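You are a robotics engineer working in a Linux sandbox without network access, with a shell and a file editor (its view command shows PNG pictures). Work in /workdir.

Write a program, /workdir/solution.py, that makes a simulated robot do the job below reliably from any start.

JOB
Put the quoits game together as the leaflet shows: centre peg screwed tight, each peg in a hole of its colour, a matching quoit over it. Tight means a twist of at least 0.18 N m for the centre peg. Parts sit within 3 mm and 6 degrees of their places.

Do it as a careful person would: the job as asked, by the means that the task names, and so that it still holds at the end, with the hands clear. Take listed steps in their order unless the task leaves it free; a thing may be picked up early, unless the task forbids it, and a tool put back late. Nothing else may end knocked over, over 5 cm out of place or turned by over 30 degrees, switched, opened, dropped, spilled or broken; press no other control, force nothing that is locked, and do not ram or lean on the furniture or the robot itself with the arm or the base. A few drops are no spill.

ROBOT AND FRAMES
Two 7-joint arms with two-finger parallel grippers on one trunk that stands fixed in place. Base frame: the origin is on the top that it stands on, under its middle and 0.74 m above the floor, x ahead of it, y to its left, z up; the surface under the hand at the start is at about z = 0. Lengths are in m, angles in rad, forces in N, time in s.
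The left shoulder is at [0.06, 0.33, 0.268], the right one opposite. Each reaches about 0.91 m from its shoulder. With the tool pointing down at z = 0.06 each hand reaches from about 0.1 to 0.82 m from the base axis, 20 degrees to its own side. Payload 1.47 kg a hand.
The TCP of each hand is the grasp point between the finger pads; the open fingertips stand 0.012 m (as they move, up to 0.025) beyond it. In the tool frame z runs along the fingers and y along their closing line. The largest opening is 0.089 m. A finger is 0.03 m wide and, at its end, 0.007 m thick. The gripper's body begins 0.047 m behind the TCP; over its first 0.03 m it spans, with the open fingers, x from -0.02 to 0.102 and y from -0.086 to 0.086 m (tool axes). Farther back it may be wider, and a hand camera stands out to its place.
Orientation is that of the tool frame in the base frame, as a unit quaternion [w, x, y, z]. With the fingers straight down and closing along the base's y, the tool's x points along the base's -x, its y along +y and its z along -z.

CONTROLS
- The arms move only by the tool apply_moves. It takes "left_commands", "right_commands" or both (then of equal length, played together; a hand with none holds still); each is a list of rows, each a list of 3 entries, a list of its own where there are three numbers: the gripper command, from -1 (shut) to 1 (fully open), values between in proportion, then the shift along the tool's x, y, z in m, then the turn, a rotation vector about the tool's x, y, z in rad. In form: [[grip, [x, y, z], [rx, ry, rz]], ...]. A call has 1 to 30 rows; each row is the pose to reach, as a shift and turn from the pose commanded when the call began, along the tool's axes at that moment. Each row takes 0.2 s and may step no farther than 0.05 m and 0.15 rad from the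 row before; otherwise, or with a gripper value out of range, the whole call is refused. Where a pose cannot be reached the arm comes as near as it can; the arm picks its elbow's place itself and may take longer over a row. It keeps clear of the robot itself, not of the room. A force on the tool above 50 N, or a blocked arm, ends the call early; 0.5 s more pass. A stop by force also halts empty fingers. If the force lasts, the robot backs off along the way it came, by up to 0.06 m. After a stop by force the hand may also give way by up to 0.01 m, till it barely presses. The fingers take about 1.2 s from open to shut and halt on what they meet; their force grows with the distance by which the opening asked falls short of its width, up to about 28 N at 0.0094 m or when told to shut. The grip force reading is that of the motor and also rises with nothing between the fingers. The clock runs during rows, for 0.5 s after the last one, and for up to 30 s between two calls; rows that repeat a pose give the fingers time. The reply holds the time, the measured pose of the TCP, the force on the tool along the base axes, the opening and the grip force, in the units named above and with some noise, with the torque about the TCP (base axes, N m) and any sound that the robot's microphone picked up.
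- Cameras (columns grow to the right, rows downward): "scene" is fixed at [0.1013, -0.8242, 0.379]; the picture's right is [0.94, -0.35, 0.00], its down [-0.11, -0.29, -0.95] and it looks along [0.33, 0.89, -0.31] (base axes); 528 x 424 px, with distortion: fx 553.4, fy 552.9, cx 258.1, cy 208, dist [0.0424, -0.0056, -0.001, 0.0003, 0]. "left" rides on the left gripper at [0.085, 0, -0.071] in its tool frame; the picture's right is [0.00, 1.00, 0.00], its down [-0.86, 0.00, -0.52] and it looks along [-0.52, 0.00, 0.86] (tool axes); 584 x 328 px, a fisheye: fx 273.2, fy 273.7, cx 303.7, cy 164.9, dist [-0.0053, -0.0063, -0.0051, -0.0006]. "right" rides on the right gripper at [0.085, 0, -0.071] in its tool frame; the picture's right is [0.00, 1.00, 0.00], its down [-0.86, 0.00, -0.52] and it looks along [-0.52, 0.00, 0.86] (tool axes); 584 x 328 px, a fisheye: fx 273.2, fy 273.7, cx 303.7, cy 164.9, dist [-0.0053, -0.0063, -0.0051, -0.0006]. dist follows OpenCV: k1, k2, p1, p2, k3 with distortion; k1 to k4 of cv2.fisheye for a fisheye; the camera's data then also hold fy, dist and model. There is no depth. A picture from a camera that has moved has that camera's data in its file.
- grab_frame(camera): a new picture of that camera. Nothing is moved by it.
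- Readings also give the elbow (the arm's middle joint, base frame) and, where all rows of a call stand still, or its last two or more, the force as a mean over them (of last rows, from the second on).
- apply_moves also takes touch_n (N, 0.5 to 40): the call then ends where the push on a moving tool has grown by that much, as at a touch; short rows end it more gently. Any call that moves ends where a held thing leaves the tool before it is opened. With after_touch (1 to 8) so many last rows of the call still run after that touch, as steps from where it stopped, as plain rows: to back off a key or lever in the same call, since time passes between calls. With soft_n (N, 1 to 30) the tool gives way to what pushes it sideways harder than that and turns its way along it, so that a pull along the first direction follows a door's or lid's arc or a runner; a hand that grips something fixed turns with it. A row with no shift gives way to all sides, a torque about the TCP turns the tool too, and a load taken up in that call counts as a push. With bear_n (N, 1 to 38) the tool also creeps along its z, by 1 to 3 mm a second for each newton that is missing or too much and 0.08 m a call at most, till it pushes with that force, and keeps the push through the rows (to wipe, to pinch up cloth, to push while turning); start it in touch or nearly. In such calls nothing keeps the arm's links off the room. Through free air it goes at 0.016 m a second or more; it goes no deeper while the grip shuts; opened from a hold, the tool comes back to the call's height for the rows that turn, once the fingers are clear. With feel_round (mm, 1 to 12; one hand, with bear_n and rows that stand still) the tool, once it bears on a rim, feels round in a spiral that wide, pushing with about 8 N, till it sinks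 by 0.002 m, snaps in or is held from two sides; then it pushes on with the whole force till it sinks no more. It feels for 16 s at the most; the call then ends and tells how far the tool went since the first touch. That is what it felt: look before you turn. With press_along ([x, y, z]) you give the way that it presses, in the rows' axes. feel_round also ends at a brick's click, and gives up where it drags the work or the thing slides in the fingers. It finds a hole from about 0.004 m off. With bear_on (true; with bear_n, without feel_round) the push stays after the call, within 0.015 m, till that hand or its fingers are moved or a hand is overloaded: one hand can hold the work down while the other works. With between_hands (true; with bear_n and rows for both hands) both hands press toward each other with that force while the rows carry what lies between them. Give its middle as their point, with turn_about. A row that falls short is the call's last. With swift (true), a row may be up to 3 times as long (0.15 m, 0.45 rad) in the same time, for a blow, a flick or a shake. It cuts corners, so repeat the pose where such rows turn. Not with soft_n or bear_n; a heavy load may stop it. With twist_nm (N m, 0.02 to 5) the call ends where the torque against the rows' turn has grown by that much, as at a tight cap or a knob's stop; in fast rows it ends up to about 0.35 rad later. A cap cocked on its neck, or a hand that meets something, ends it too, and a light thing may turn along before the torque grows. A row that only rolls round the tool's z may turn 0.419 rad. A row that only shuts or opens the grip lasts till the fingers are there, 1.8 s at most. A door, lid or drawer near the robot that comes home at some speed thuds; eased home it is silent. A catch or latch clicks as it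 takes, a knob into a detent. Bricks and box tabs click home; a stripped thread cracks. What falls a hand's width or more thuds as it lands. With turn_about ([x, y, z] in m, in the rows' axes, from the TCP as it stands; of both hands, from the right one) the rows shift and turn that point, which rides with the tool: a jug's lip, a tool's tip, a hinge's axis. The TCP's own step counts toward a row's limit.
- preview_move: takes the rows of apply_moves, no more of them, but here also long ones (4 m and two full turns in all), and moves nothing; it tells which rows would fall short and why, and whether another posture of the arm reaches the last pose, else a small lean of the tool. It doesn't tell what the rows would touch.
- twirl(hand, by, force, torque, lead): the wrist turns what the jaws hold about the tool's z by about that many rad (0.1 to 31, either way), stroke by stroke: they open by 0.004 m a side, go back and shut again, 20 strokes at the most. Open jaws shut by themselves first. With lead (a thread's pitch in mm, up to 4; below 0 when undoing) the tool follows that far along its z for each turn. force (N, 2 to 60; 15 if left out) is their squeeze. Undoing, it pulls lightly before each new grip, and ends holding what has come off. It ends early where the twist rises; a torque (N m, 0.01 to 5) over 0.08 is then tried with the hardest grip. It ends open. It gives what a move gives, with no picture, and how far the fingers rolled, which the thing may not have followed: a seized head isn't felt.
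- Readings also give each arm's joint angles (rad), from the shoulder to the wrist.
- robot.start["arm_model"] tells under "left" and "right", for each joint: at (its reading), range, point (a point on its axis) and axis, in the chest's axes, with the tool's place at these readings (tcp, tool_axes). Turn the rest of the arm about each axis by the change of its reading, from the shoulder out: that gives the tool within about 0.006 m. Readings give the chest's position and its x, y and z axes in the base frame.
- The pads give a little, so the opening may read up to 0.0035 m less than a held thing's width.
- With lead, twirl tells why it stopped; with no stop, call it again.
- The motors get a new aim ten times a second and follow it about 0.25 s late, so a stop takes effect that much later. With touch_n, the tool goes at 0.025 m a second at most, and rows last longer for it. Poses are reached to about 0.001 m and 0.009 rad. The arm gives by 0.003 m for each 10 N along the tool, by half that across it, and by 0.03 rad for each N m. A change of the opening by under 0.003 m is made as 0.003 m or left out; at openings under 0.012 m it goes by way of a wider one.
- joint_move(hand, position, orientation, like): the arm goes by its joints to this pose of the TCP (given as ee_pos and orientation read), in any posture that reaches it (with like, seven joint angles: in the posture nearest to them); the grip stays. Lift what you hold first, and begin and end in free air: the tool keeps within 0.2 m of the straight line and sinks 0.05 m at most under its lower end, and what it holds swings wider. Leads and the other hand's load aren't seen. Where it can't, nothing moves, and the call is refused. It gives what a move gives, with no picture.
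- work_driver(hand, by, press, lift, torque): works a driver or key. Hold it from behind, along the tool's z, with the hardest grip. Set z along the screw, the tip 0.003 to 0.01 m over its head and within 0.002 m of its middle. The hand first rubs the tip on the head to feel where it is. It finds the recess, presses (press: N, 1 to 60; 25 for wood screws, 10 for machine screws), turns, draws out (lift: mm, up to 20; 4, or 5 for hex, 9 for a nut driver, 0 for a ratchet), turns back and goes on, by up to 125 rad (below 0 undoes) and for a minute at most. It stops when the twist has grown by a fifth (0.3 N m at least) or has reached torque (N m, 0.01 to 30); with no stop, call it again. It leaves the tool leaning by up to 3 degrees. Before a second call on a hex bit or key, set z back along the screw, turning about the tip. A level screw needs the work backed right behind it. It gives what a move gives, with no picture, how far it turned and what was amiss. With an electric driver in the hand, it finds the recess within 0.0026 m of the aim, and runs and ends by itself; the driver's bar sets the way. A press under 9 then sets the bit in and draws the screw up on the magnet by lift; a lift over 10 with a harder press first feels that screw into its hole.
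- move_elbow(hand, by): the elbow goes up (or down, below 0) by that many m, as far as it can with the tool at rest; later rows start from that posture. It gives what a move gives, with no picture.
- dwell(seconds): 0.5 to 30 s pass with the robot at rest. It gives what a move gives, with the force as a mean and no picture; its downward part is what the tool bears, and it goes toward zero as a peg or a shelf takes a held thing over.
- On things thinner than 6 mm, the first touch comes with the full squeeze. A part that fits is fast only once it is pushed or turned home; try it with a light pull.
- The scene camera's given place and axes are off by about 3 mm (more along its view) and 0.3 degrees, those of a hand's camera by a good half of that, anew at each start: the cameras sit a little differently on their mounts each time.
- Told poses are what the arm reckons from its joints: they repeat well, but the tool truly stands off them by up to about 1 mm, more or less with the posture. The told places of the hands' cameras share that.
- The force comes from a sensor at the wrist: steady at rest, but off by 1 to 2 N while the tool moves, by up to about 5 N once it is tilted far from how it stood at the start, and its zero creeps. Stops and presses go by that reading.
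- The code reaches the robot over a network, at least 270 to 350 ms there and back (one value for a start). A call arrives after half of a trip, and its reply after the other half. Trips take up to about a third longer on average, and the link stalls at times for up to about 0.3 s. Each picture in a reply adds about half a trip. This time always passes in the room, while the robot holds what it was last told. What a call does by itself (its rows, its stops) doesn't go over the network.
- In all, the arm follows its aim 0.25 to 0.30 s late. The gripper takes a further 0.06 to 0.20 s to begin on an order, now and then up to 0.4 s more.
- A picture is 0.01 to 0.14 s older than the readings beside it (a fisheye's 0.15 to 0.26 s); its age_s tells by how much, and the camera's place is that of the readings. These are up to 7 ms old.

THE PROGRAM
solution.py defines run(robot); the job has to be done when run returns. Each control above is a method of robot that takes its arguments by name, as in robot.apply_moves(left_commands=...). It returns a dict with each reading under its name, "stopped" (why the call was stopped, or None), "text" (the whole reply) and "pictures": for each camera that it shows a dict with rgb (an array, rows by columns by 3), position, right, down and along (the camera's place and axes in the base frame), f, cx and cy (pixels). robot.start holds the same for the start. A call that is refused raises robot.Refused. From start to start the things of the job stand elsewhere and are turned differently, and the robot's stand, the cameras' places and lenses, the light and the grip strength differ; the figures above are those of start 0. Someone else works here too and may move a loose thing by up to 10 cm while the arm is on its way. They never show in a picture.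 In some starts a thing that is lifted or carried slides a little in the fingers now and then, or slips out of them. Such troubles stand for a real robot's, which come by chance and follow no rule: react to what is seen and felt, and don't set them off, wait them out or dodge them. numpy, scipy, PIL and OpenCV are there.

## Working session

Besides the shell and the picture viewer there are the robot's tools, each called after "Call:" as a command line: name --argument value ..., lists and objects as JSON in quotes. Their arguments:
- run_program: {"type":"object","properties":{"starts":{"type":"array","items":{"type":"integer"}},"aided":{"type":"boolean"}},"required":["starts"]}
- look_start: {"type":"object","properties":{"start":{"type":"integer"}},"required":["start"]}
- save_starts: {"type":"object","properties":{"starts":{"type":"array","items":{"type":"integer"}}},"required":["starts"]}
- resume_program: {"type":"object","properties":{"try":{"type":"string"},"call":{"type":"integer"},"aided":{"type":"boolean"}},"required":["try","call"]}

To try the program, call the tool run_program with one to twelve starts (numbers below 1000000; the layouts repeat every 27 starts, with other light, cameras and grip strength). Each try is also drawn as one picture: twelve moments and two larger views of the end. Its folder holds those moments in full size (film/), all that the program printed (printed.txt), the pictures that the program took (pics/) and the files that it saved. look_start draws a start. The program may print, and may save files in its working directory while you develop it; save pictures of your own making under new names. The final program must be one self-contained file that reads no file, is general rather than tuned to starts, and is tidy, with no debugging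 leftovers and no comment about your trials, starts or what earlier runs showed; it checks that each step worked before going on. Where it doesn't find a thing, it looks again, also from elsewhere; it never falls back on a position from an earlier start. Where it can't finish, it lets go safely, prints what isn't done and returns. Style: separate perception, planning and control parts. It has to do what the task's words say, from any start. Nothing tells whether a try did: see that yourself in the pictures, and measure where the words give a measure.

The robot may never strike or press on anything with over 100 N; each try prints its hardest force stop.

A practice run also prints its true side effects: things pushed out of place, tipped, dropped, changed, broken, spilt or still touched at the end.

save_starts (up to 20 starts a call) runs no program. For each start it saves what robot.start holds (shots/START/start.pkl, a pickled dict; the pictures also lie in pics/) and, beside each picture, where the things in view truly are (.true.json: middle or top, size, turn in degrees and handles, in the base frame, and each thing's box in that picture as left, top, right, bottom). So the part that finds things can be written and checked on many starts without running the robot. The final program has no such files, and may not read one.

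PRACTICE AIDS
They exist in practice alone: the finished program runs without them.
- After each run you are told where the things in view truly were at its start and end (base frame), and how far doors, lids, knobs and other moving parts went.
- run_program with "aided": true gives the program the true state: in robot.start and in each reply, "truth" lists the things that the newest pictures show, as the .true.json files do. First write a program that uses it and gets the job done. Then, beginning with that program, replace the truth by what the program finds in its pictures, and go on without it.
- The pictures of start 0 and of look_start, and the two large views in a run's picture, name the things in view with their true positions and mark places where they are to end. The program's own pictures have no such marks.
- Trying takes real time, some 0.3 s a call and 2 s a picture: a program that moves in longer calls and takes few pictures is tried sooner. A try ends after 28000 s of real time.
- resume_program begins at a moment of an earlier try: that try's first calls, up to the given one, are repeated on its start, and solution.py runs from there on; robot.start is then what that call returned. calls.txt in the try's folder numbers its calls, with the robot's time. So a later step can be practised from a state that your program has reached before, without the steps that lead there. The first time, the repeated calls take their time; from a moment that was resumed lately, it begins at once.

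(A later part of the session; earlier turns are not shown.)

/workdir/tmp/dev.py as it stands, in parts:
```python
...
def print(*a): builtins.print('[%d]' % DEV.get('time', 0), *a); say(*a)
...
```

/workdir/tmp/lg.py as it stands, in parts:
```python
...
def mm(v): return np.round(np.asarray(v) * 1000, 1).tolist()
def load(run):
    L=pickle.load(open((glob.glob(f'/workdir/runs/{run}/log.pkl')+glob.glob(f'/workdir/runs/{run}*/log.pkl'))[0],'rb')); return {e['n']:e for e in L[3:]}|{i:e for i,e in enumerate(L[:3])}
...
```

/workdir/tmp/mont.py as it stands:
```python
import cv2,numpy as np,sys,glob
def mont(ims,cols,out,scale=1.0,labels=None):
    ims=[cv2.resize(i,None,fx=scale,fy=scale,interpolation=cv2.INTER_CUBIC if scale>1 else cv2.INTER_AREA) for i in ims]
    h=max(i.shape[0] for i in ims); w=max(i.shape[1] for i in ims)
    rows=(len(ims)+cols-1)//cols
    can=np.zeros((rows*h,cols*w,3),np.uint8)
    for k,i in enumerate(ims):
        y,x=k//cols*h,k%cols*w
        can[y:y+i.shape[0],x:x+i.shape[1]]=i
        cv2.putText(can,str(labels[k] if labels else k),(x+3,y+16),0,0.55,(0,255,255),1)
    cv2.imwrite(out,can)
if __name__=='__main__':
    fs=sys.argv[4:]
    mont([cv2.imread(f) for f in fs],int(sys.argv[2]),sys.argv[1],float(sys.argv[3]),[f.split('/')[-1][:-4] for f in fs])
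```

```bash
cd /workdir; ls runs | tail -15; ls runs/016_start37; grep -n "" runs/016_start37/diag.txt | sed -n '/\[ 5[6-9][0-9] /,$p' | cut -c1-220 | head -190
```

```text
014_start21
014_start9
015_start16
016_start27
016_start28
016_start30
016_start31
016_start32
016_start35
016_start37
016_start38
016_start40
016_start41
016_start42
016_start43
calls.txt
diag.txt
film
film.png
log.pkl
pics
printed.txt
solution.py
165:[ 560 p52 c279]   track bq[-0.3,2.2,0.0] rq[-0.4,0.9,0.0]
166:[ 572 p52 c283]   took True 0.0132 28.1
167:[ 572 p52 c283]  BRING [[0.119, -0.066], [0.329, -0.018]]
168:[ 572 p52 c283]    REFUSED joint_move it found no way there; nothing moved
169:[ 582 p53 c287]   in hand 0.48 moved [-0.5, 2.3, 0.0] [0.7,0.7,1.3]t3/0.2
170:[ 582 p53 c287]   track bq[4.0,3.5,0.0]
171:[ 582 p53 c287]   seat True [-0.1,-1.3,0.0]y0.2 [329.1, -18.7]
172:[ 584 p53 c288]   q [ 1.4  0.5 -0.4  1.7 -0.4  1.6  2.5]
173:[ 589 p54 c290]   in hand 0.68 moved [-0.0, 0.1, 0.0] [0.1,0.5,0.4]t3/0.3
174:[ 589 p54 c290]   seat True [1.2,-1.2,-0.0]y0.4 [329.9, -18.3]
175:[ 593 p54 c292]    touch True [0.1, 0.4, 2.0] F [1.5, -0.7, 0.0]
176:[ 593 p55 c293]   in hand 0.65 moved [0.3, -1.3, 0.0] [-0.1,-1.4,-2.0]t2/0.3
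177:[ 593 p55 c293]   seat False [1.2,-3.2,-0.0]y-2.6 [329.9, -18.3]
178:[ 593 p55 c293]   track 
179:[ 597 p55 c295]    touch True [-0.3, -0.2, -0.7] F [1.3, 0.1, 0.3]
180:[ 597 p56 c296]   in hand 0.35 moved [0.2, -0.9, 0.0] [0.9,-2.3,-1.0]t2/0.2
181:[ 597 p56 c296]   seat False [-34.8,67.8,-0.0]y-32.6 [329.9, -18.3]
182:[ 597 p56 c296]   track 
183:[ 597 p56 c296] Trouble: the lower bar is not seen under the red quoit
184:[ 604 p56 c297] PUT BACK
185:[ 604 p56 c297]  BRING [[0.35, 0.15]]
186:[ 609 p57 c300]   in hand 0.70 moved [-0.6, 0.6, 0.0] [0.7,-1.1,-0.9]t2/0.1
187:[ 609 p57 c300] MOVED lower bar [35.0, -70.9, 0.0] [0.2,-3.1,0.0]y0.2
188:[ 609 p57 c300]   track lb[1.7,-3.7,0.0]y0.2 ub[0.7,-3.7,0.0]y1.2 h[1.0,1.1,0.0]y-0.3
189:[ 611 p57 c301]   q [ 1.5  0.9 -0.4  1.2 -0.5  1.5  2.1]
190:[ 619 p57 c303]    touch True [0.5, 0.4, 0.5] F [1.0, -0.2, 0.9]
191:[ 619 p57 c303]   let go at [350.5, 150.4, 0.0] F [1.0, -0.2, 0.9]
192:[ 623 p58 c306]   track lb[1.4,-2.7,-0.0]y0.2 ub[0.4,-2.7,0.0]y1.2 h[1.1,1.0,0.0]y-0.4 rq[0.1,-0.4,0.0]
193:[ 623 p58 c306] TAKE red quoit right cost 2.8 at [0.35  0.151 0.01 ] tilt 50 q [ 1.3  0.8 -0.   1.2 -0.6  1.8  2.5]
194:[ 634 p59 c310]   track lb[1.5,-1.4,0.0]y0.1 ub[0.5,-1.4,0.0]y1.0 rq[0.5,-0.1,0.0]
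195:[ 646 p59 c314]   took True 0.0144 28.3
196:[ 646 p59 c314]  BRING [[0.187, -0.19], [0.336, -0.035]]
197:[ 650 p60 c317]   in hand 0.53 moved [-0.4, 0.6, 0.0] [1.2,-1.2,-1.9]t1/0.2
198:[ 650 p60 c317]   track bq[-1.7,-1.2,0.0]
199:[ 650 p60 c317]   seat True [-1.2,-1.2,0.0]y1.1 [332.4, -33.1]
200:[ 652 p60 c318]   q [ 1.6  0.2 -0.3  2.1 -0.6  1.5  2.5]
201:[ 657 p61 c320]   in hand 0.38 moved [0.3, -0.5, 0.0] [0.7,-0.8,-1.4]t1/0.6
202:[ 657 p61 c320]   seat True [1.5,0.2,0.0]y0.6 [335.5, -32.7]
203:[ 664 p61 c324]    touch True [0.5, -0.7, -0.5] F [1.5, 0.1, 0.3]
204:[ 664 p62 c325]   in hand 0.52 moved [0.3, -0.5, 0.0] [1.1,-0.8,-1.0]t1/0.2
205:[ 664 p62 c325]   seat True [2.1,0.4,0.0]y0.6 [336.1, -32.5]
206:[ 669 p62 c328]    touch True [-0.3, -0.4, -0.2] F [1.5, -0.2, 0.7]
207:[ 669 p63 c329]   in hand 0.54 moved [-0.0, 0.0, 0.0] [0.7,-0.8,-1.0]t1/0.2
208:[ 669 p63 c329]   seat True [2.1,0.5,0.0]y0.6 [336.1, -32.3]
209:[ 669 p63 c329]   let go at [335.7, -32.9, 20.0] F [1.5, -0.2, 0.7]
210:[ 674 p64 c332]   seat True [1.6,0.0,0.0]y0.2 [336.4, -33.0]
211:[ 674 p64 c332]   seated red quoit 0.63 off [-0.5, 0.9] lean 0.0 [0.9,-0.2,0.0]
212:[ 674 p64 c332] TAKE blue quoit right cost 3.4 at [0.261 0.374 0.01 ] tilt 50 q [ 0.9  0.8  0.3  1.5  0.9  0.8 -1.8]
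213:[ 694 p65 c338]   track bq[0.1,2.1,0.0]
214:[ 706 p65 c342]   took True 0.012 27.3
215:[ 706 p65 c342]  BRING [[0.341, -0.185], [0.183, -0.037]]
216:[ 721 p65 c345]    REFUSED joint_move it found no way there; nothing moved
217:[ 725 p65 c346]    REFUSED joint_move it found no way there; nothing moved
218:[ 730 p66 c350]   in hand 0.54 moved [0.1, -0.1, 0.0] [1.0,-0.7,0.9]t3/0.1
219:[ 730 p66 c350]   track lb[1.4,-0.2,0.0]y0.3 bq[-1.0,-0.8,0.0]
220:[ 730 p66 c350]   seat True [1.6,0.3,-0.0]y-0.2 [185.1, -35.4]
221:[ 732 p66 c351]   q [ 1.8  0.3 -0.3  2.1 -0.4  1.6  2.6]
222:[ 735 p66 c352] Trouble: the blue quoit met something on its way down
223:[ 735 p66 c352] PUT BACK
224:[ 735 p66 c352]  BRING [[0.225, 0.125]]
225:[ 740 p67 c356]   in hand 0.54 moved [1.1, 0.0, 0.0] [2.2,0.7,1.8]t3/0.1
226:[ 740 p67 c356]   track ub[2.3,-0.7,0.0]y1.0
227:[ 742 p67 c357]   q [ 1.9  0.3 -0.3  2.1 -1.   1.   2.2]
228:[ 749 p67 c359]    touch True [-0.4, 0.4, 3.6] F [1.2, -0.4, 0.6]
229:[ 749 p67 c359]   let go at [224.6, 125.4, -0.0] F [1.2, -0.4, 0.6]
230:[ 753 p68 c362]   track ub[2.4,-0.9,-0.0]y1.1 bq[1.6,0.3,-0.0]
231:[ 753 p68 c362] TAKE blue quoit right cost 3.3 at [0.225 0.125 0.01 ] tilt 50 q [ 1.9  0.3 -0.4  2.1 -1.   1.   2.2]
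232:[ 763 p69 c366]   track ub[2.3,-0.7,0.0]y1.1 bq[1.3,0.3,-0.0]
233:[ 774 p69 c370]   took True 0.0128 28.0
234:[ 774 p69 c370]  BRING [[0.342, -0.185], [0.184, -0.038]]
235:[ 779 p70 c374]   in hand 0.64 moved [-0.0, 0.8, 0.0] [-0.0,-0.9,-0.8]t2/0.2
236:[ 779 p70 c374]   track lb[1.0,-0.2,-0.0]y0.5 bq[-1.1,-0.6,0.0]
237:[ 779 p70 c374]   seat True [2.2,-0.3,0.0]y0.4 [185.0, -36.8]
238:[ 781 p70 c375]   q [ 2.   0.5 -0.8  1.9 -0.   1.7  2.6]
239:[ 786 p70 c376]    SOUND {'heard': 'thud'}
240:[ 786 p71 c377]   in hand 0.54 moved [0.0, -1.2, 0.0] [0.2,-0.7,-2.2]t2/0.4
241:[ 786 p71 c377]   seat True [3.3,-2.6,0.0]y0.5 [186.2, -28.5]
242:[ 792 p71 c380]    touch True [0.1, 0.2, -0.3] F [1.5, 0.4, 0.2]
243:[ 792 p72 c381]   in hand 0.44 moved [-0.0, 0.5, 0.0] [0.3,-0.9,-1.0]t2/0.2
244:[ 792 p72 c381]   seat True [-0.1,-0.0,0.0]y0.2 [183.2, -25.6]
245:[ 798 p72 c384]    touch True [-0.2, 0.2, -0.2] F [1.6, 0.2, -0.3]
246:[ 798 p73 c385]   in hand 0.40 moved [-0.0, 0.2, 0.0] [-0.0,-0.2,-1.0]t2/0.2
247:[ 798 p73 c385]   seat True [-0.0,0.1,0.0]y0.2 [183.3, -25.4]
248:[ 798 p73 c385]   let go at [183.0, -25.1, 20.0] F [1.6, 0.2, -0.3]
249:[ 802 p74 c388]   seat True [0.4,0.3,-0.0]y0.6 [182.9, -25.5]
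250:[ 802 p74 c388]   seated blue quoit 0.69 off [-0.5, 0.8] lean 0.0 [-0.6,-0.7,-0.0]
251:[ 802 p74 c388] TAKE red quoit left cost 4.2 at [-0.131  0.09   0.01 ] tilt 50 q [ 2.6  0.2  0.   2.2 -0.6  1.5  2.6]
252:[ 822 p74 c394]    REFUSED joint_move it found no way there; nothing moved
253:[ 832 p75 c400]   track bq[-1.2,-1.0,0.0] rq[-0.8,-0.1,0.0]
254:[ 843 p75 c404]   took True 0.0136 28.2
255:[ 843 p75 c404]  BRING [[0.181, -0.18]]
256:[ 862 p76 c412]   in hand 0.73 moved [-0.3, 0.1, 0.0] [0.1,0.7,0.7]t5/0.2
257:[ 862 p76 c412]   track ub[-0.3,-0.2,0.0]y0.4
258:[ 862 p76 c412]   seat True [-3.2,-2.5,0.0]y-0.2 [174.6, -179.9]
259:[ 864 p76 c413]   q [ 1.6  0.3  0.1  2.  -1.1  1.   2.2]
260:[ 869 p77 c415]   in hand 0.66 moved [0.3, -0.1, 0.0] [0.4,-0.4,1.2]t5/0.2
261:[ 869 p77 c415]   seat True [-1.0,0.1,0.0]y-0.1 [177.1, -177.1]
262:[ 873 p77 c417]    touch True [-1.0, -0.4, 1.0] F [-0.8, 0.3, 0.5]
263:[ 873 p78 c418]   in hand 0.62 moved [-0.8, 0.2, 0.0] [-0.6,-0.0,-1.0]t3/0.1
264:[ 873 p78 c418]   seat True [-0.6,0.7,0.0]y-0.1 [177.5, -176.5]
265:[ 880 p78 c422]    touch True [0.2, -0.2, 0.0] F [-1.0, 0.4, 0.0]
266:[ 880 p79 c423]   in hand 0.54 moved [0.2, -0.0, 0.0] [-0.1,0.2,-2.0]t3/0.2
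267:[ 880 p79 c423]   seat True [-1.0,0.1,-0.0]y-0.1 [177.2, -177.1]
268:[ 880 p79 c423]   let go at [177.9, -176.8, 20.0] F [-1.0, 0.4, 0.0]
269:[ 884 p80 c426]   seat True [-0.2,0.2,0.0]y-0.2 [177.5, -177.1]
270:[ 884 p80 c426]   seated red quoit 0.69 off [0.0, 0.2] lean 0.0 [-0.5,-0.9,0.0]
271:[ 884 p80 c426] TAKE blue quoit left cost 5.1 at [ 0.016 -0.144  0.01 ] tilt 50 q [ 1.4  0.8  0.8  1.5 -1.1  1.9  2.6]
272:[ 898 p81 c433]   track bq[-0.8,-0.4,0.0]
273:[ 910 p81 c437]   took True 0.014 27.6
274:[ 910 p81 c437]  BRING [[0.331, -0.182]]
275:[ 912 p81 c438] Trouble: the right arm finds no way to a rest
276:[ 912 p81 c438] PUT BACK
277:[ 912 p81 c438]  BRING [[0.35, 0.15]]
278:[ 931 p82 c443]   in hand 0.60 moved [-0.5, -0.5, 0.0] [0.6,-1.7,0.3]t3/0.0
279:[ 931 p82 c443]   track 
280:[ 933 p82 c444]   q [ 1.2  0.  -0.2  2.5 -0.9  1.2  2.4]
281:[ 935 p82 c445]    STOP apply_moves stopped in row 6 (left hand): the held thing left the tool; the commanded pose is now the measured one
282:[ 935 p82 c445]    SOUND {'heard': 'thud'}
283:[ 935 p82 c445] Trouble: the blue quoit slipped out of the fingers
284:[ 938 p82 c446]  LOOK AT [0.35 0.15 0.  ]
285:[ 948 p83 c451]   stock 1 missing []
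286:[ 948 p83 c451] TAKE blue quoit left cost 5.2 at [0.352 0.156 0.01 ] tilt 50 q [-0.6  0.4  0.9  2.1  0.1  1.5 -2.6]
287:[ 961 p84 c456]   track ub[0.8,0.3,0.0]y0.3 bq[1.2,0.5,0.0]
288:[ 973 p84 c460]   took True 0.0132 27.9
289:[ 973 p84 c460]  BRING [[0.332, -0.182]]
290:[ 988 p85 c466]   in hand 0.53 moved [-0.8, -0.7, 0.0] [-0.4,-0.6,-0.3]t1/0.2
291:[ 988 p85 c466]   track 
292:[ 988 p85 c466]   seat True [-0.4,-0.6,0.0]y0.1 [330.4, -183.4]
293:[ 990 p85 c467]   q [ 1.4  1.  -0.   0.9 -0.7  1.7  2.2]
294:[ 995 p86 c469]   in hand 0.61 moved [-0.1, -0.1, 0.0] [-0.7,-0.6,-0.5]t1/0.1
295:[ 995 p86 c469]   seat True [-0.6,-0.1,0.0]y0.0 [329.8, -182.8]
296:[1000 p86 c471]    touch True [-0.4, -0.6, 0.0] F [-0.9, 0.3, 0.3]
297:[1000 p87 c472]   in hand 0.55 moved [0.0, 0.0, 0.0] [-0.6,-0.4,-1.0]t2/0.0
298:[1000 p87 c472]   seat True [-0.7,0.2,0.0]y0.1 [329.8, -182.4]
299:[1005 p87 c475]    touch True [-0.4, -0.8, -0.0] F [-0.3, 0.7, -0.6]
300:[1005 p88 c476]   in hand 0.57 moved [0.0, 0.0, 0.0] [-0.6,-0.1,-1.0]t2/0.0
301:[1005 p88 c476]   seat True [-0.9,0.4,0.0]y0.1 [329.6, -182.2]
302:[1005 p88 c476]   let go at [329.4, -183.2, 20.0] F [-0.3, 0.7, -0.6]
303:[1010 p89 c479]   seat True [-0.9,0.3,-0.0]y0.2 [330.0, -182.5]
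304:[1010 p89 c479]   seated blue quoit 0.85 off [-0.4, 0.0] lean 0.0 [-0.4,0.5,-0.0]
305:[1010 p89 c479] VERIFY 11
306:[1010 p89 c479]  LOOK AT [ 0.18 -0.02  0.02]
307:[1013 p90 c481]   track 
308:[1013 p90 c481]   seat True [-1.2,-0.7,0.0]y0.4 [255.8, -104.7]
309:[1013 p90 c481]   seated lower bar 0.00 off [0.0, 0.0] lean 0.0 [-1.2,-0.7,0.0]y0.4
310:[1013 p90 c481]   seat True [-1.2,-0.7,0.0]y0.4 [255.8, -104.7]
311:[1013 p90 c481]   seated upper bar 0.00 off [0.0, 0.0] lean 0.0 [-1.2,-0.7,0.0]y0.4
312:[1013 p90 c481]   seat True [-1.2,-0.7,0.0]y0.4 [255.8, -104.7]
313:[1013 p90 c481]   seated centre peg 0.83 off [0.7, 0.4] lean 1.2 [0.2,-1.4,-0.5]t0/1.2
314:[1013 p90 c481]   seat True [-1.2,-0.8,-0.0]y0.4 [177.3, -179.0]
315:[1013 p90 c481]   seated red peg 0.23 off [0.1, 0.0] lean 2.6 [-156.5,-148.6,-0.0]t0/2.6
316:[1013 p90 c481]   seat True [-0.3,0.2,0.0]y0.4 [182.6, -25.2]
317:[1013 p90 c481]   seated blue peg 0.00 off [0.0, 0.0] lean 0.0 [-0.4,-0.2,0.0]
318:[1013 p90 c481]   seat True [-0.3,0.2,0.0]y0.3 [182.6, -25.2]
319:[1013 p90 c481]   seated blue quoit 0.71 off [0.2, 1.1] lean 0.0 [-0.2,-0.2,0.0]
320:[1013 p90 c481]  LOOK AT [ 0.33 -0.18  0.02]
321:[1017 p91 c483]   track lb[-0.8,0.6,0.0]y0.0
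322:[1017 p91 c483]   seat True [-0.8,0.6,0.0]y0.0 [256.2, -103.4]
323:[1017 p91 c483]   seated lower bar 0.91 off [0.0, 0.0] lean 0.0 [-0.8,0.6,0.0]y0.0
324:[1017 p91 c483]   seat True [-0.8,0.6,-0.0]y0.0 [256.2, -103.4]
325:[1017 p91 c483]   seated upper bar 0.00 off [0.0, 0.0] lean 0.0 [-0.8,0.6,-0.0]y0.0
326:[1017 p91 c483]   seat True [-1.2,0.4,0.0]y0.0 [176.8, -177.3]
327:[1017 p91 c483]   seated red peg 0.19 off [0.0, -0.1] lean 1.8 [-159.1,-148.9,-0.0]t0/1.8
328:[1017 p91 c483]   seat True [-0.5,1.0,0.0]y0.0 [335.4, -29.4]
329:[1017 p91 c483]   seated red peg 0.44 off [-0.0, 0.0] lean 0.3 [-0.5,0.9,-0.0]
330:[1017 p91 c483]   seat True [0.3,0.8,-0.0]y0.0 [331.0, -182.2]
331:[1017 p91 c483]   seated blue peg 0.00 off [0.0, 0.0] lean 0.0 [148.0,-157.2,-0.0]
332:[1017 p91 c483]   seat True [0.4,0.7,0.0]y-0.0 [331.0, -182.3]
333:[1017 p91 c483]   seated blue quoit 0.66 off [-1.8, 0.8] lean 0.0 [-0.8,1.5,0.0]
334:[1017 p91 c483]  LOOK AT [ 0.34 -0.03  0.02]
335:[1020 p92 c485]   track lb[-0.1,-0.7,0.0]y0.1 ub[-0.1,-0.7,0.0]y0.2
336:[1020 p92 c485]   seat True [-0.7,-0.3,0.0]y0.1 [256.3, -104.3]
337:[1020 p92 c485]   seated upper bar 0.97 off [0.6, -0.3] lean 0.0 [-0.1,-0.7,0.0]y0.2
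338:[1020 p92 c485]   seat True [-1.5,-0.9,0.0]y0.1 [176.6, -178.8]
339:[1020 p92 c485]   seated red peg 0.00 off [0.0, 0.0] lean 0.0 [-159.4,-148.8,0.0]
340:[1020 p92 c485]   seat True [-0.2,0.2,0.0]y0.1 [335.7, -30.0]
341:[1020 p92 c485]   seated red peg 0.00 off [0.0, 0.0] lean 0.0 [-0.3,0.0,0.0]
342:[1020 p92 c485]   seat True [-0.9,0.1,-0.0]y0.2 [182.2, -25.1]
343:[1020 p92 c485]   seated blue peg 0.89 off [-0.1, 0.0] lean 1.1 [-1.8,0.2,-0.0]t0/1.1
344:[1020 p92 c485]   seat True [-0.2,0.2,-0.0]y0.1 [335.7, -30.0]
345:[1020 p92 c485]   seated red quoit 0.73 off [-1.8, -1.4] lean 0.0 [-0.2,0.6,-0.0]
346:[1020 p92 c485] Trouble: the red quoit does not sit right
347:[1020 p92 c485] TAKE red quoit right cost 5.2 at [ 0.334 -0.031  0.03 ] tilt 50 q [ 1.6  0.3 -0.4  2.1 -0.5  1.5  2.5]
348:[1034 p93 c491]   track rq[0.0,-1.0,0.0]
349:[1045 p93 c495]   took True 0.0144 27.7
350:[1045 p93 c495]  BRING [[0.336, -0.03]]
351:[1046 p94 c497]   in hand 0.51 moved [-0.4, 0.8, 0.0] [0.7,-1.2,-1.6]t1/0.3
352:[1046 p94 c497]   track 
353:[1046 p94 c497]   seat True [-1.5,-1.0,0.0]y0.7 [333.5, -30.4]
354:[1048 p94 c498]   q [ 1.6  0.2 -0.3  2.1 -0.5  1.5  2.5]
```

```bash
cd /workdir/tmp; python3 lg.py 016_start37 66,67,70,71,72,90 2 760; cat ../runs/016_start37/printed.txt; grep -n "" ../runs/016_start37/calls.txt | sed -n '350,354p;375,378p' | cut -c1-300
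```

```text
[597] Trouble: the lower bar is not seen under the red quoit
[608] MOVED lower bar [35.0, -70.9, 0.0] [0.2,-3.1,0.0]y0.2
[734] Trouble: the blue quoit met something on its way down
[912] Trouble: the right arm finds no way to a rest
[934] Trouble: the blue quoit slipped out of the fingers
[1020] Trouble: the red quoit does not sit right
[1132] Trouble: not seen in place: red peg
[1281] Trouble: not seen in place: blue peg
[1281] CAPPED
350:350 730.7 s grab_frame
351:351 732.5 s apply_moves
352:352 734.6 s apply_moves
353:353 737.1 s joint_move
354:354 738.5 s joint_move
375:375 781.2 s apply_moves
376:376 786.1 s apply_moves
377:377 786.5 s grab_frame
378:378 788.7 s apply_moves
```

View /workdir/tmp/a.jpg

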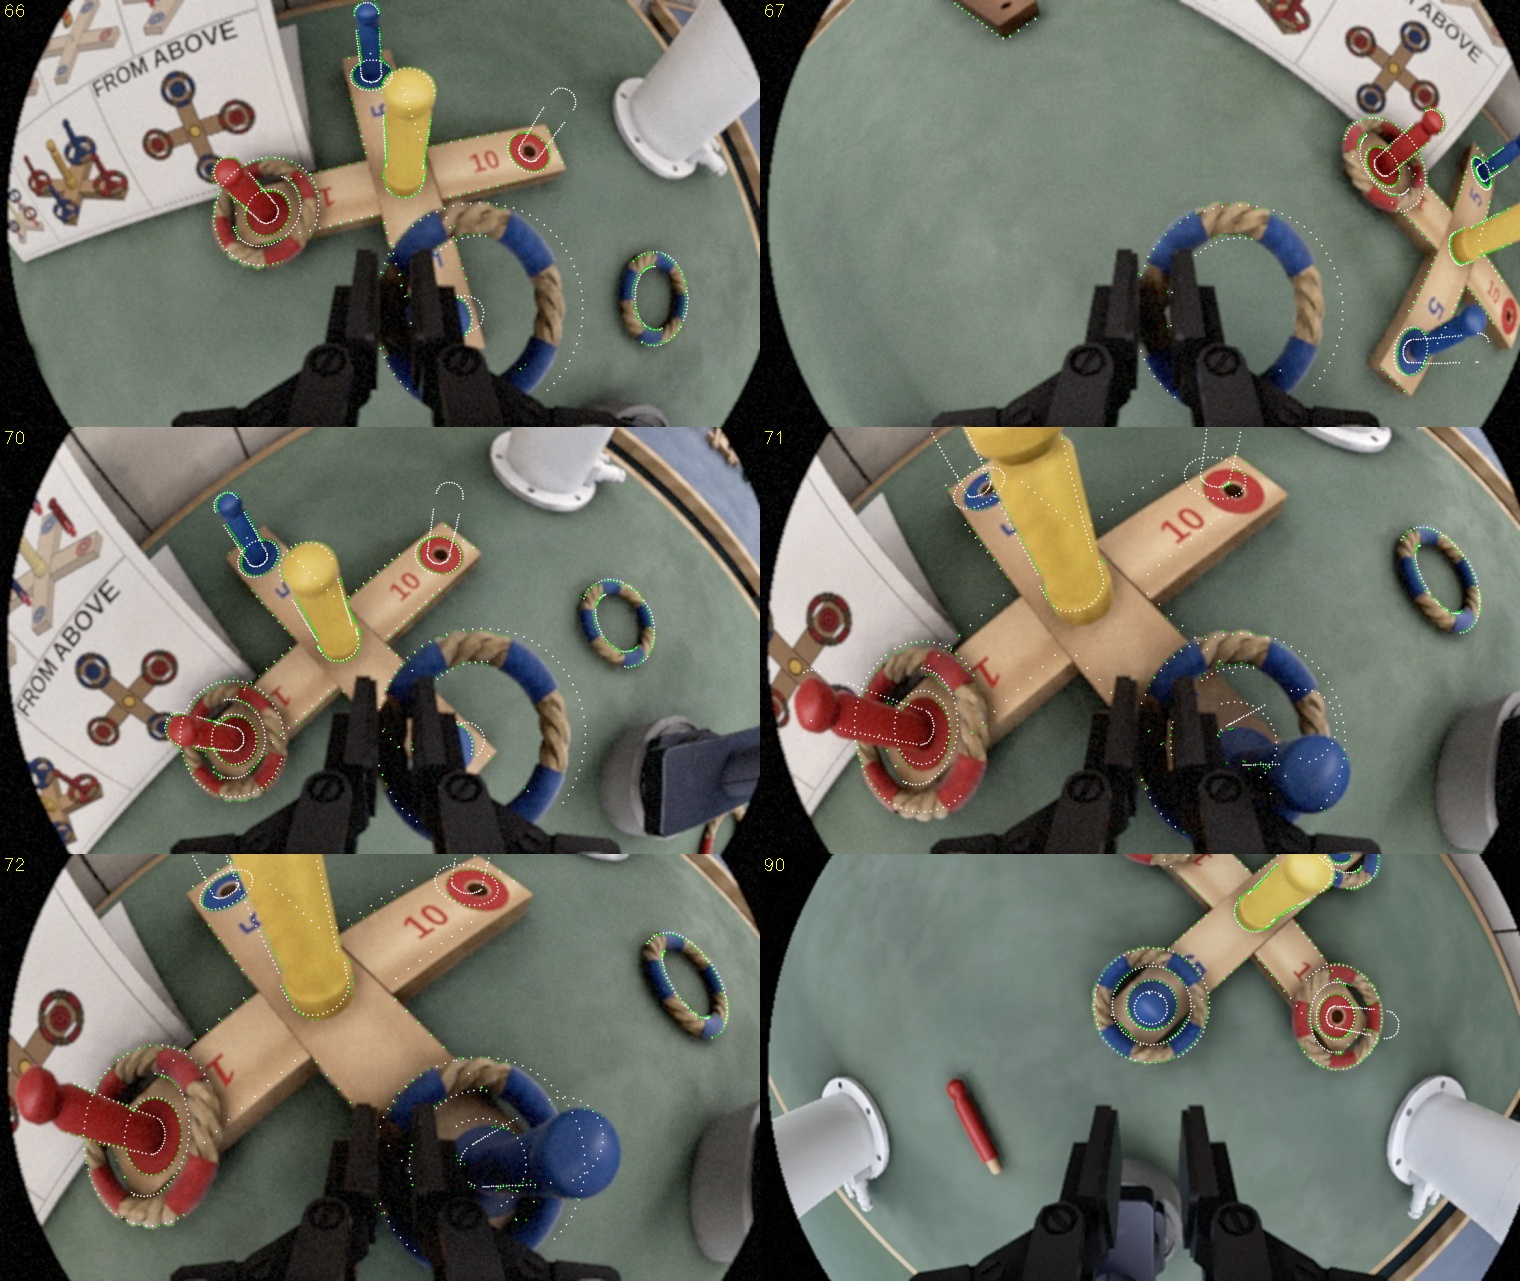

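```bash
cd /workdir/tmp; python3 lg.py 016_start37 54,55,56,57,58,64 2 760; python3 - <<'E'
from lg import *
L=load('016_start37')
for n in range(52,75):
    e=L[n]
    print(n, ' | '.join('%s %s t%d'%(''.join(w[0] for w in t['name'].split()[-2:]),mm(t['centre']),t['tilt']) for t in e['truth'] if 'peg' in t['name'] and 'holder' not in t['name'] or 'bar' in t['name']))
E
```

```text
52 lb [224.0, -42.0, 16.0] t0 | ub [224.0, -42.0, 10.0] t0 | bp [199.0, 62.0, 53.0] t0 | rp [119.0, -67.0, 53.0] t0 | rp [330.0, -18.0, 53.0] t0 | bp [250.0, -148.0, 53.0] t0 | cp [224.0, -42.0, 79.0] t0
53 lb [224.0, -42.0, 16.0] t0 | ub [224.0, -42.0, 10.0] t0 | bp [199.0, 62.0, 53.0] t0 | rp [119.0, -67.0, 53.0] t0 | rp [330.0, -18.0, 53.0] t0 | bp [250.0, -148.0, 53.0] t0 | cp [224.0, -42.0, 79.0] t0
54 lb [224.0, -42.0, 16.0] t0 | ub [224.0, -42.0, 10.0] t0 | bp [199.0, 62.0, 53.0] t0 | rp [119.0, -67.0, 53.0] t0 | rp [330.0, -18.0, 53.0] t0 | bp [250.0, -148.0, 53.0] t0 | cp [224.0, -42.0, 79.0] t0
55 lb [224.0, -40.0, 16.0] t0 | ub [224.0, -40.0, 10.0] t0 | bp [189.0, 67.0, 54.0] t8 | rp [148.0, -24.0, 25.0] t91 | rp [332.0, -20.0, 60.0] t14 | bp [248.0, -140.0, 55.0] t9 | cp [224.0, -40.0, 79.0] t0
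56 lb [260.0, -111.0, 16.0] t0 | ub [261.0, -111.0, 10.0] t0 | bp [193.0, -29.0, 60.0] t17 | rp [78.0, 139.0, 9.0] t90 | rp [335.0, -33.0, 53.0] t0 | bp [339.0, -185.0, 53.0] t0 | cp [260.0, -111.0, 79.0] t0
57 lb [260.0, -111.0, 16.0] t0 | ub [261.0, -111.0, 10.0] t0 | bp [193.0, -29.0, 60.0] t17 | rp [78.0, 139.0, 9.0] t90 | rp [335.0, -33.0, 53.0] t0 | bp [339.0, -185.0, 53.0] t0 | cp [260.0, -111.0, 79.0] t0
58 lb [260.0, -111.0, 16.0] t0 | ub [261.0, -111.0, 10.0] t0 | bp [193.0, -29.0, 60.0] t17 | rp [78.0, 139.0, 9.0] t90 | rp [335.0, -33.0, 53.0] t0 | bp [339.0, -185.0, 53.0] t0 | cp [260.0, -111.0, 79.0] t0
59 lb [260.0, -111.0, 16.0] t0 | ub [261.0, -111.0, 10.0] t0 | bp [193.0, -29.0, 60.0] t17 | rp [78.0, 139.0, 9.0] t90 | rp [335.0, -33.0, 53.0] t0 | bp [339.0, -185.0, 53.0] t0 | cp [260.0, -111.0, 79.0] t0
60 lb [260.0, -111.0, 16.0] t0 | ub [261.0, -111.0, 10.0] t0 | bp [193.0, -29.0, 60.0] t17 | rp [78.0, 139.0, 9.0] t90 | rp [335.0, -33.0, 53.0] t0 | bp [339.0, -185.0, 53.0] t0 | cp [260.0, -111.0, 79.0] t0
61 lb [260.0, -111.0, 16.0] t0 | ub [261.0, -111.0, 10.0] t0 | bp [193.0, -29.0, 60.0] t17 | rp [78.0, 139.0, 9.0] t90 | rp [335.0, -33.0, 53.0] t0 | bp [339.0, -185.0, 53.0] t0 | cp [260.0, -111.0, 79.0] t0
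62 lb [260.0, -111.0, 16.0] t0 | ub [261.0, -111.0, 10.0] t0 | bp [193.0, -29.0, 60.0] t17 | rp [78.0, 139.0, 9.0] t90 | rp [335.0, -33.0, 53.0] t0 | bp [339.0, -185.0, 53.0] t0 | cp [260.0, -111.0, 79.0] t0
63 lb [260.0, -111.0, 16.0] t0 | ub [261.0, -111.0, 10.0] t0 | bp [193.0, -29.0, 60.0] t17 | rp [78.0, 139.0, 9.0] t90 | rp [335.0, -33.0, 53.0] t0 | bp [339.0, -185.0, 53.0] t0 | cp [260.0, -111.0, 79.0] t0
64 lb [260.0, -111.0, 16.0] t0 | ub [261.0, -111.0, 10.0] t0 | bp [193.0, -29.0, 60.0] t17 | rp [78.0, 139.0, 9.0] t90 | rp [335.0, -33.0, 53.0] t0 | bp [339.0, -185.0, 53.0] t0 | cp [260.0, -111.0, 79.0] t0
65 lb [260.0, -111.0, 16.0] t0 | ub [261.0, -111.0, 10.0] t0 | bp [193.0, -29.0, 60.0] t17 | rp [78.0, 139.0, 9.0] t90 | rp [335.0, -33.0, 53.0] t0 | bp [339.0, -185.0, 53.0] t0 | cp [260.0, -111.0, 79.0] t0
66 lb [260.0, -111.0, 16.0] t0 | ub [261.0, -111.0, 10.0] t0 | bp [193.0, -29.0, 60.0] t17 | rp [78.0, 139.0, 9.0] t90 | rp [335.0, -33.0, 53.0] t0 | bp [339.0, -185.0, 53.0] t0 | cp [260.0, -111.0, 79.0] t0
67 lb [260.0, -111.0, 16.0] t0 | ub [261.0, -111.0, 10.0] t0 | bp [193.0, -29.0, 60.0] t17 | rp [78.0, 139.0, 9.0] t90 | rp [335.0, -33.0, 53.0] t0 | bp [339.0, -185.0, 53.0] t0 | cp [260.0, -111.0, 79.0] t0
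68 lb [260.0, -111.0, 16.0] t0 | ub [261.0, -111.0, 10.0] t0 | bp [193.0, -29.0, 60.0] t17 | rp [78.0, 139.0, 9.0] t90 | rp [335.0, -33.0, 53.0] t0 | bp [339.0, -185.0, 53.0] t0 | cp [260.0, -111.0, 79.0] t0
69 lb [260.0, -111.0, 16.0] t0 | ub [261.0, -111.0, 10.0] t0 | bp [193.0, -29.0, 60.0] t17 | rp [78.0, 139.0, 9.0] t90 | rp [335.0, -33.0, 53.0] t0 | bp [339.0, -185.0, 53.0] t0 | cp [260.0, -111.0, 79.0] t0
70 lb [260.0, -111.0, 16.0] t0 | ub [261.0, -111.0, 10.0] t0 | bp [193.0, -29.0, 60.0] t17 | rp [78.0, 139.0, 9.0] t90 | rp [335.0, -33.0, 53.0] t0 | bp [339.0, -185.0, 53.0] t0 | cp [260.0, -111.0, 79.0] t0
71 lb [257.0, -104.0, 16.0] t0 | ub [257.0, -104.0, 10.0] t0 | bp [183.0, -25.0, 53.0] t0 | rp [78.0, 139.0, 9.0] t90 | rp [335.0, -30.0, 53.0] t1 | bp [556.0, -117.0, 12.0] t90 | cp [257.0, -104.0, 79.0] t0
72 lb [257.0, -104.0, 16.0] t0 | ub [257.0, -104.0, 10.0] t0 | bp [183.0, -25.0, 53.0] t0 | rp [78.0, 139.0, 9.0] t90 | rp [336.0, -30.0, 53.0] t0 | bp [556.0, -117.0, 12.0] t90 | cp [257.0, -104.0, 79.0] t0
73 lb [257.0, -104.0, 16.0] t0 | ub [257.0, -104.0, 10.0] t0 | bp [183.0, -25.0, 53.0] t0 | rp [78.0, 139.0, 9.0] t90 | rp [336.0, -30.0, 53.0] t0 | bp [556.0, -117.0, 12.0] t90 | cp [257.0, -104.0, 79.0] t0
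74 lb [257.0, -104.0, 16.0] t0 | ub [257.0, -104.0, 10.0] t0 | bp [183.0, -25.0, 53.0] t0 | rp [78.0, 139.0, 9.0] t90 | rp [336.0, -30.0, 53.0] t0 | bp [556.0, -117.0, 12.0] t90 | cp [257.0, -104.0, 79.0] t0
```

View /workdir/tmp/a.jpg

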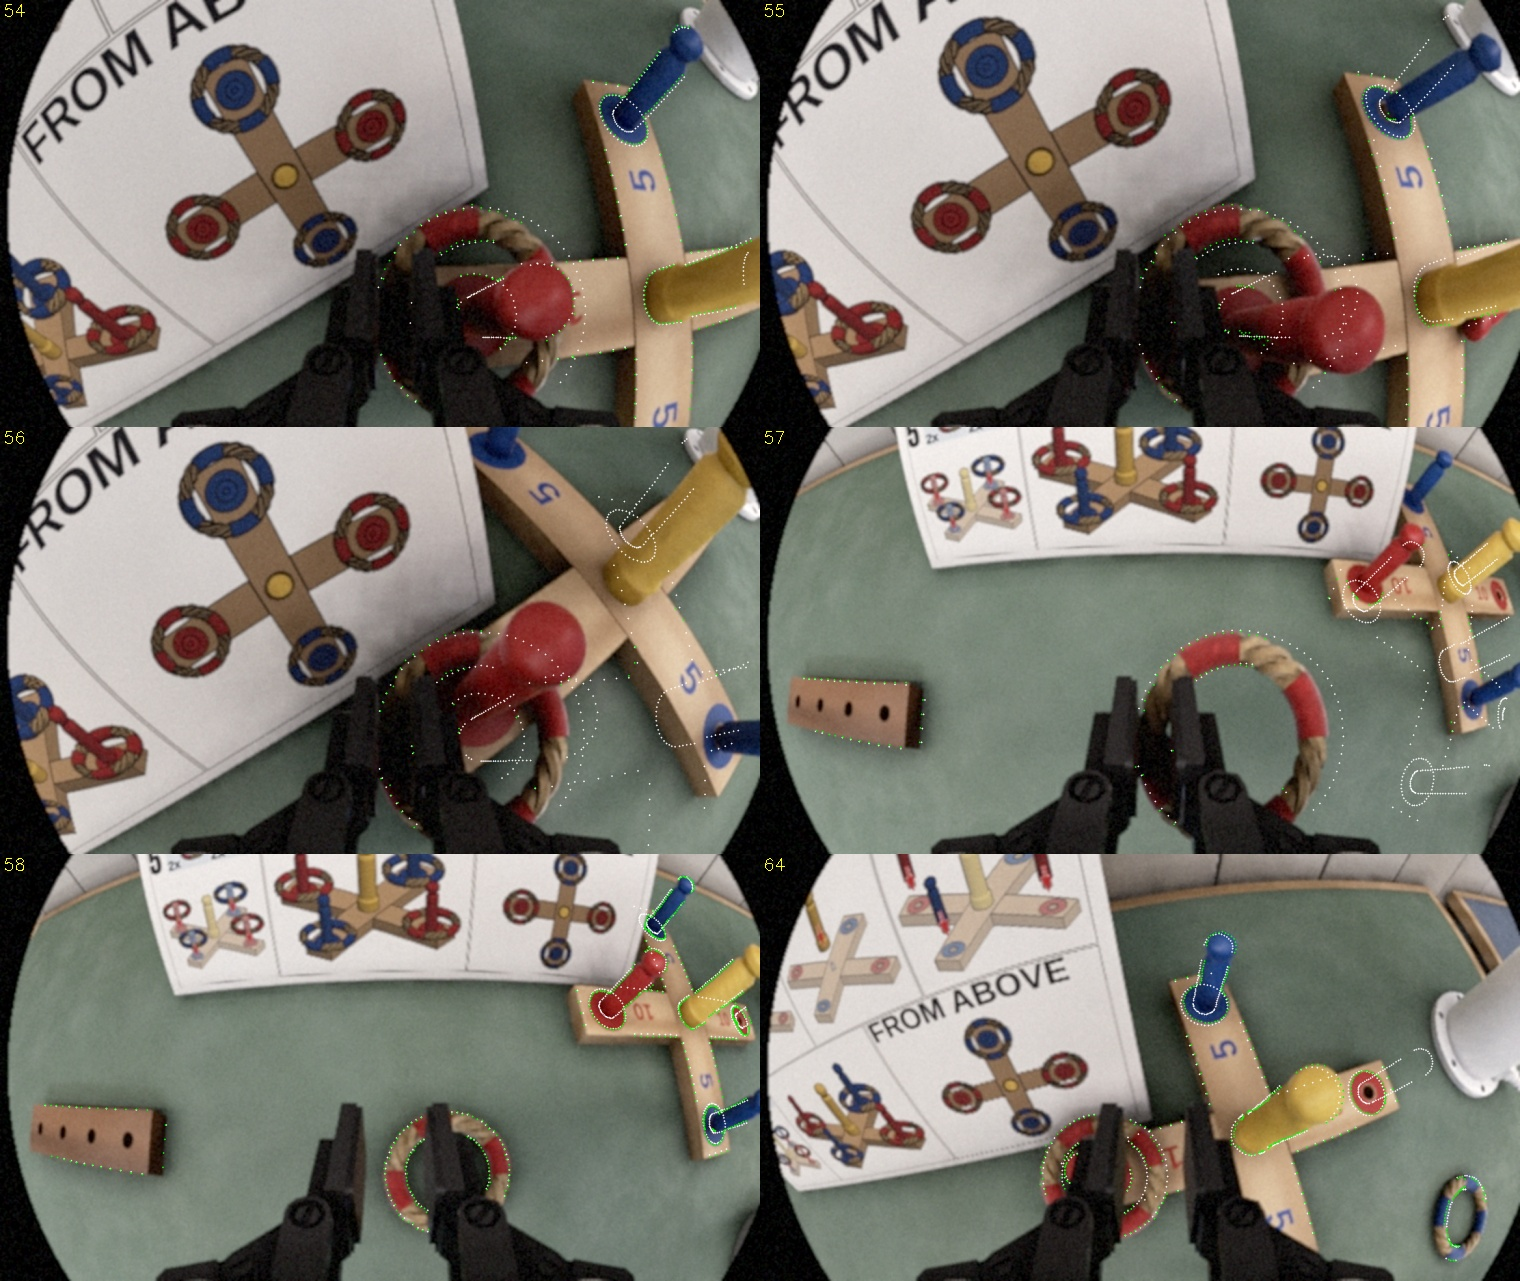

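```bash
cd /workdir/tmp; grep -H MOVED ../runs/01[3-6]*/printed.txt; python3 - <<'E'
from lg import *
import os
for run in sorted(glob.glob('/workdir/runs/01[2-6]*/log.pkl')):
    name=run.split('/')[-2]; L=load(name); last=None; out=[]
    for n in sorted(L):
        e=L[n]
        built=[(k,c,p) for k,c,p,h,b in e['parts'] if b]
        if len(built)<3: continue
        lb=[t for t in e['truth'] if t['name'].endswith('lower bar')]
        if lb:
            c=np.array(lb[0]['centre'])
            if last is not None and np.linalg.norm(c-last)>0.0035: out.append('p%d cross moved %.0f (built %d)'%(n,1000*np.linalg.norm(c-last),len(built)))
            last=c
    print(name,out)
E
```

```text
../runs/016_start32/printed.txt:[93] MOVED upper bar [-52.8, 73.7, 0.0] [-0.1,-0.4,0.0]y-0.5
../runs/016_start37/printed.txt:[608] MOVED lower bar [35.0, -70.9, 0.0] [0.2,-3.1,0.0]y0.2
../runs/016_start38/printed.txt:[51] MOVED lower bar [28.4, 95.7, -0.0] [-0.3,-1.7,0.0]y0.7
../runs/016_start42/printed.txt:[164] MOVED centre peg [7.7, 51.9, 0.0] [-0.4,-1.4,1.3]t91/91.3
012_start21 ['p54 cross moved 4 (built 3)']
013_start16 []
013_start2 []
013_start21 []
013_start9 []
014_start16 ['p73 cross moved 155 (built 10)', 'p74 cross moved 12 (built 10)']
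014_start2 []
014_start21 ['p27 cross moved 4 (built 3)']
014_start9 []
016_start27 ['p28 cross moved 4 (built 3)', 'p31 cross moved 5 (built 3)']
016_start28 []
016_start30 ['p28 cross moved 4 (built 3)']
016_start31 []
016_start32 []
016_start35 ['p29 cross moved 4 (built 3)']
016_start37 ['p56 cross moved 80 (built 7)', 'p71 cross moved 8 (built 8)']
016_start38 []
016_start40 ['p57 cross moved 4 (built 3)', 'p59 cross moved 4 (built 3)', 'p61 cross moved 5 (built 3)']
016_start41 ['p27 cross moved 4 (built 3)', 'p28 cross moved 4 (built 3)', 'p29 cross moved 4 (built 3)', 'p32 cross moved 4 (built 3)']
016_start42 []
016_start43 ['p28 cross moved 4 (built 3)']
```

```bash
cd /workdir; cat > solution.py <<'E'
import numpy as np
def run(robot):
    r=robot.grab_frame(camera='scene')
    for t in r['truth']: print(t['name'],t['centre'],t['tilt'],t.get('yaw'))
E
sed -n 286,297p runs/016_start37/calls.txt
```

```text
286 581.7 s joint_move
287 582.1 s grab_frame
288 583.8 s apply_moves
289 588.6 s apply_moves
290 589.0 s grab_frame
291 591.0 s apply_moves
292 592.7 s apply_moves
293 593.1 s grab_frame
294 595.0 s apply_moves
295 597.1 s apply_moves
296 597.5 s grab_frame
297 603.6 s apply_moves
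```

Call:
resume_program --try "016_start37" --call 296 --aided true

```text
start 37: the program ran to its end; ended at 598 s after 1 calls; force stops 0; side effects: quoit ring red is still touched; picture: runs/017_start37/film.png
truly, at the start (base frame, m): lower bar middle [0.306, 0.102, 0.016], turned -135.0 degrees; upper bar middle [0.358, 0.602, 0.01], turned 64.0 degrees; blue peg middle [0.636, 0.427, 0.055], turned -133.0 degrees; blue quoit middle [0.261, 0.372, 0.007], turned 89.0 degrees; red peg middle [0.601, 0.391, 0.055], turned -133.0 degrees; red quoit middle [-0.132, 0.09, 0.007], turned -87.0 degrees; red peg middle [0.567, 0.355, 0.055], turned -133.0 degrees; red quoit middle [0.197, 0.219, 0.007], turned 112.0 degrees; blue peg middle [0.533, 0.318, 0.055], turned -133.0 degrees; blue quoit middle [0.017, -0.143, 0.007], turned 100.0 degrees; centre peg middle [0.402, 0.303, 0.014], turned -78.0 degrees; leaflet middle [0.544, -0.001, 0.133], turned -135.0 degrees; peg holder middle [0.584, 0.373, 0.011], turned -133.0 degrees
truly, at the end (base frame, m): lower bar middle [0.224, -0.043, 0.016], turned 13.0 degrees; upper bar middle [0.224, -0.042, 0.01], turned -77.0 degrees; blue peg middle [0.199, 0.062, 0.053], turned 166.0 degrees; blue quoit middle [0.261, 0.372, 0.007], turned 89.0 degrees; red peg middle [0.119, -0.067, 0.053], turned 137.0 degrees; red quoit middle [-0.132, 0.09, 0.007], turned -87.0 degrees; red peg middle [0.329, -0.018, 0.053], turned 166.0 degrees; red quoit middle [0.33, -0.017, 0.029], turned -150.0 degrees; blue peg middle [0.249, -0.148, 0.053], turned 165.0 degrees; blue quoit middle [0.017, -0.143, 0.007], turned 100.0 degrees; centre peg middle [0.224, -0.043, 0.079], turned -80.0 degrees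; leaflet middle [0.545, -0.002, 0.133], turned -134.0 degrees; peg holder middle [0.584, 0.373, 0.011], turned -133.0 degrees
lower bar [0.224, -0.043, 0.016] 0 13.0
upper bar [0.224, -0.042, 0.01] 0 -77.0
blue peg [0.199, 0.062, 0.053] 0 166.0
blue quoit [0.261, 0.372, 0.007] 0 89.0
red peg [0.119, -0.067, 0.053] 0 137.0
red quoit [-0.132, 0.09, 0.007] 0 -87.0
red peg [0.329, -0.018, 0.053] 0 166.0
red quoit [0.33, -0.018, 0.029] 3 -150.0
blue peg [0.249, -0.148, 0.053] 0 165.0
blue quoit [0.017, -0.143, 0.007] 0 100.0
centre peg [0.224, -0.043, 0.079] 0 -80.0
leaflet [0.545, -0.002, 0.133] 0 -134.0
peg holder [0.584, 0.373, 0.011] 0 -133.0
```

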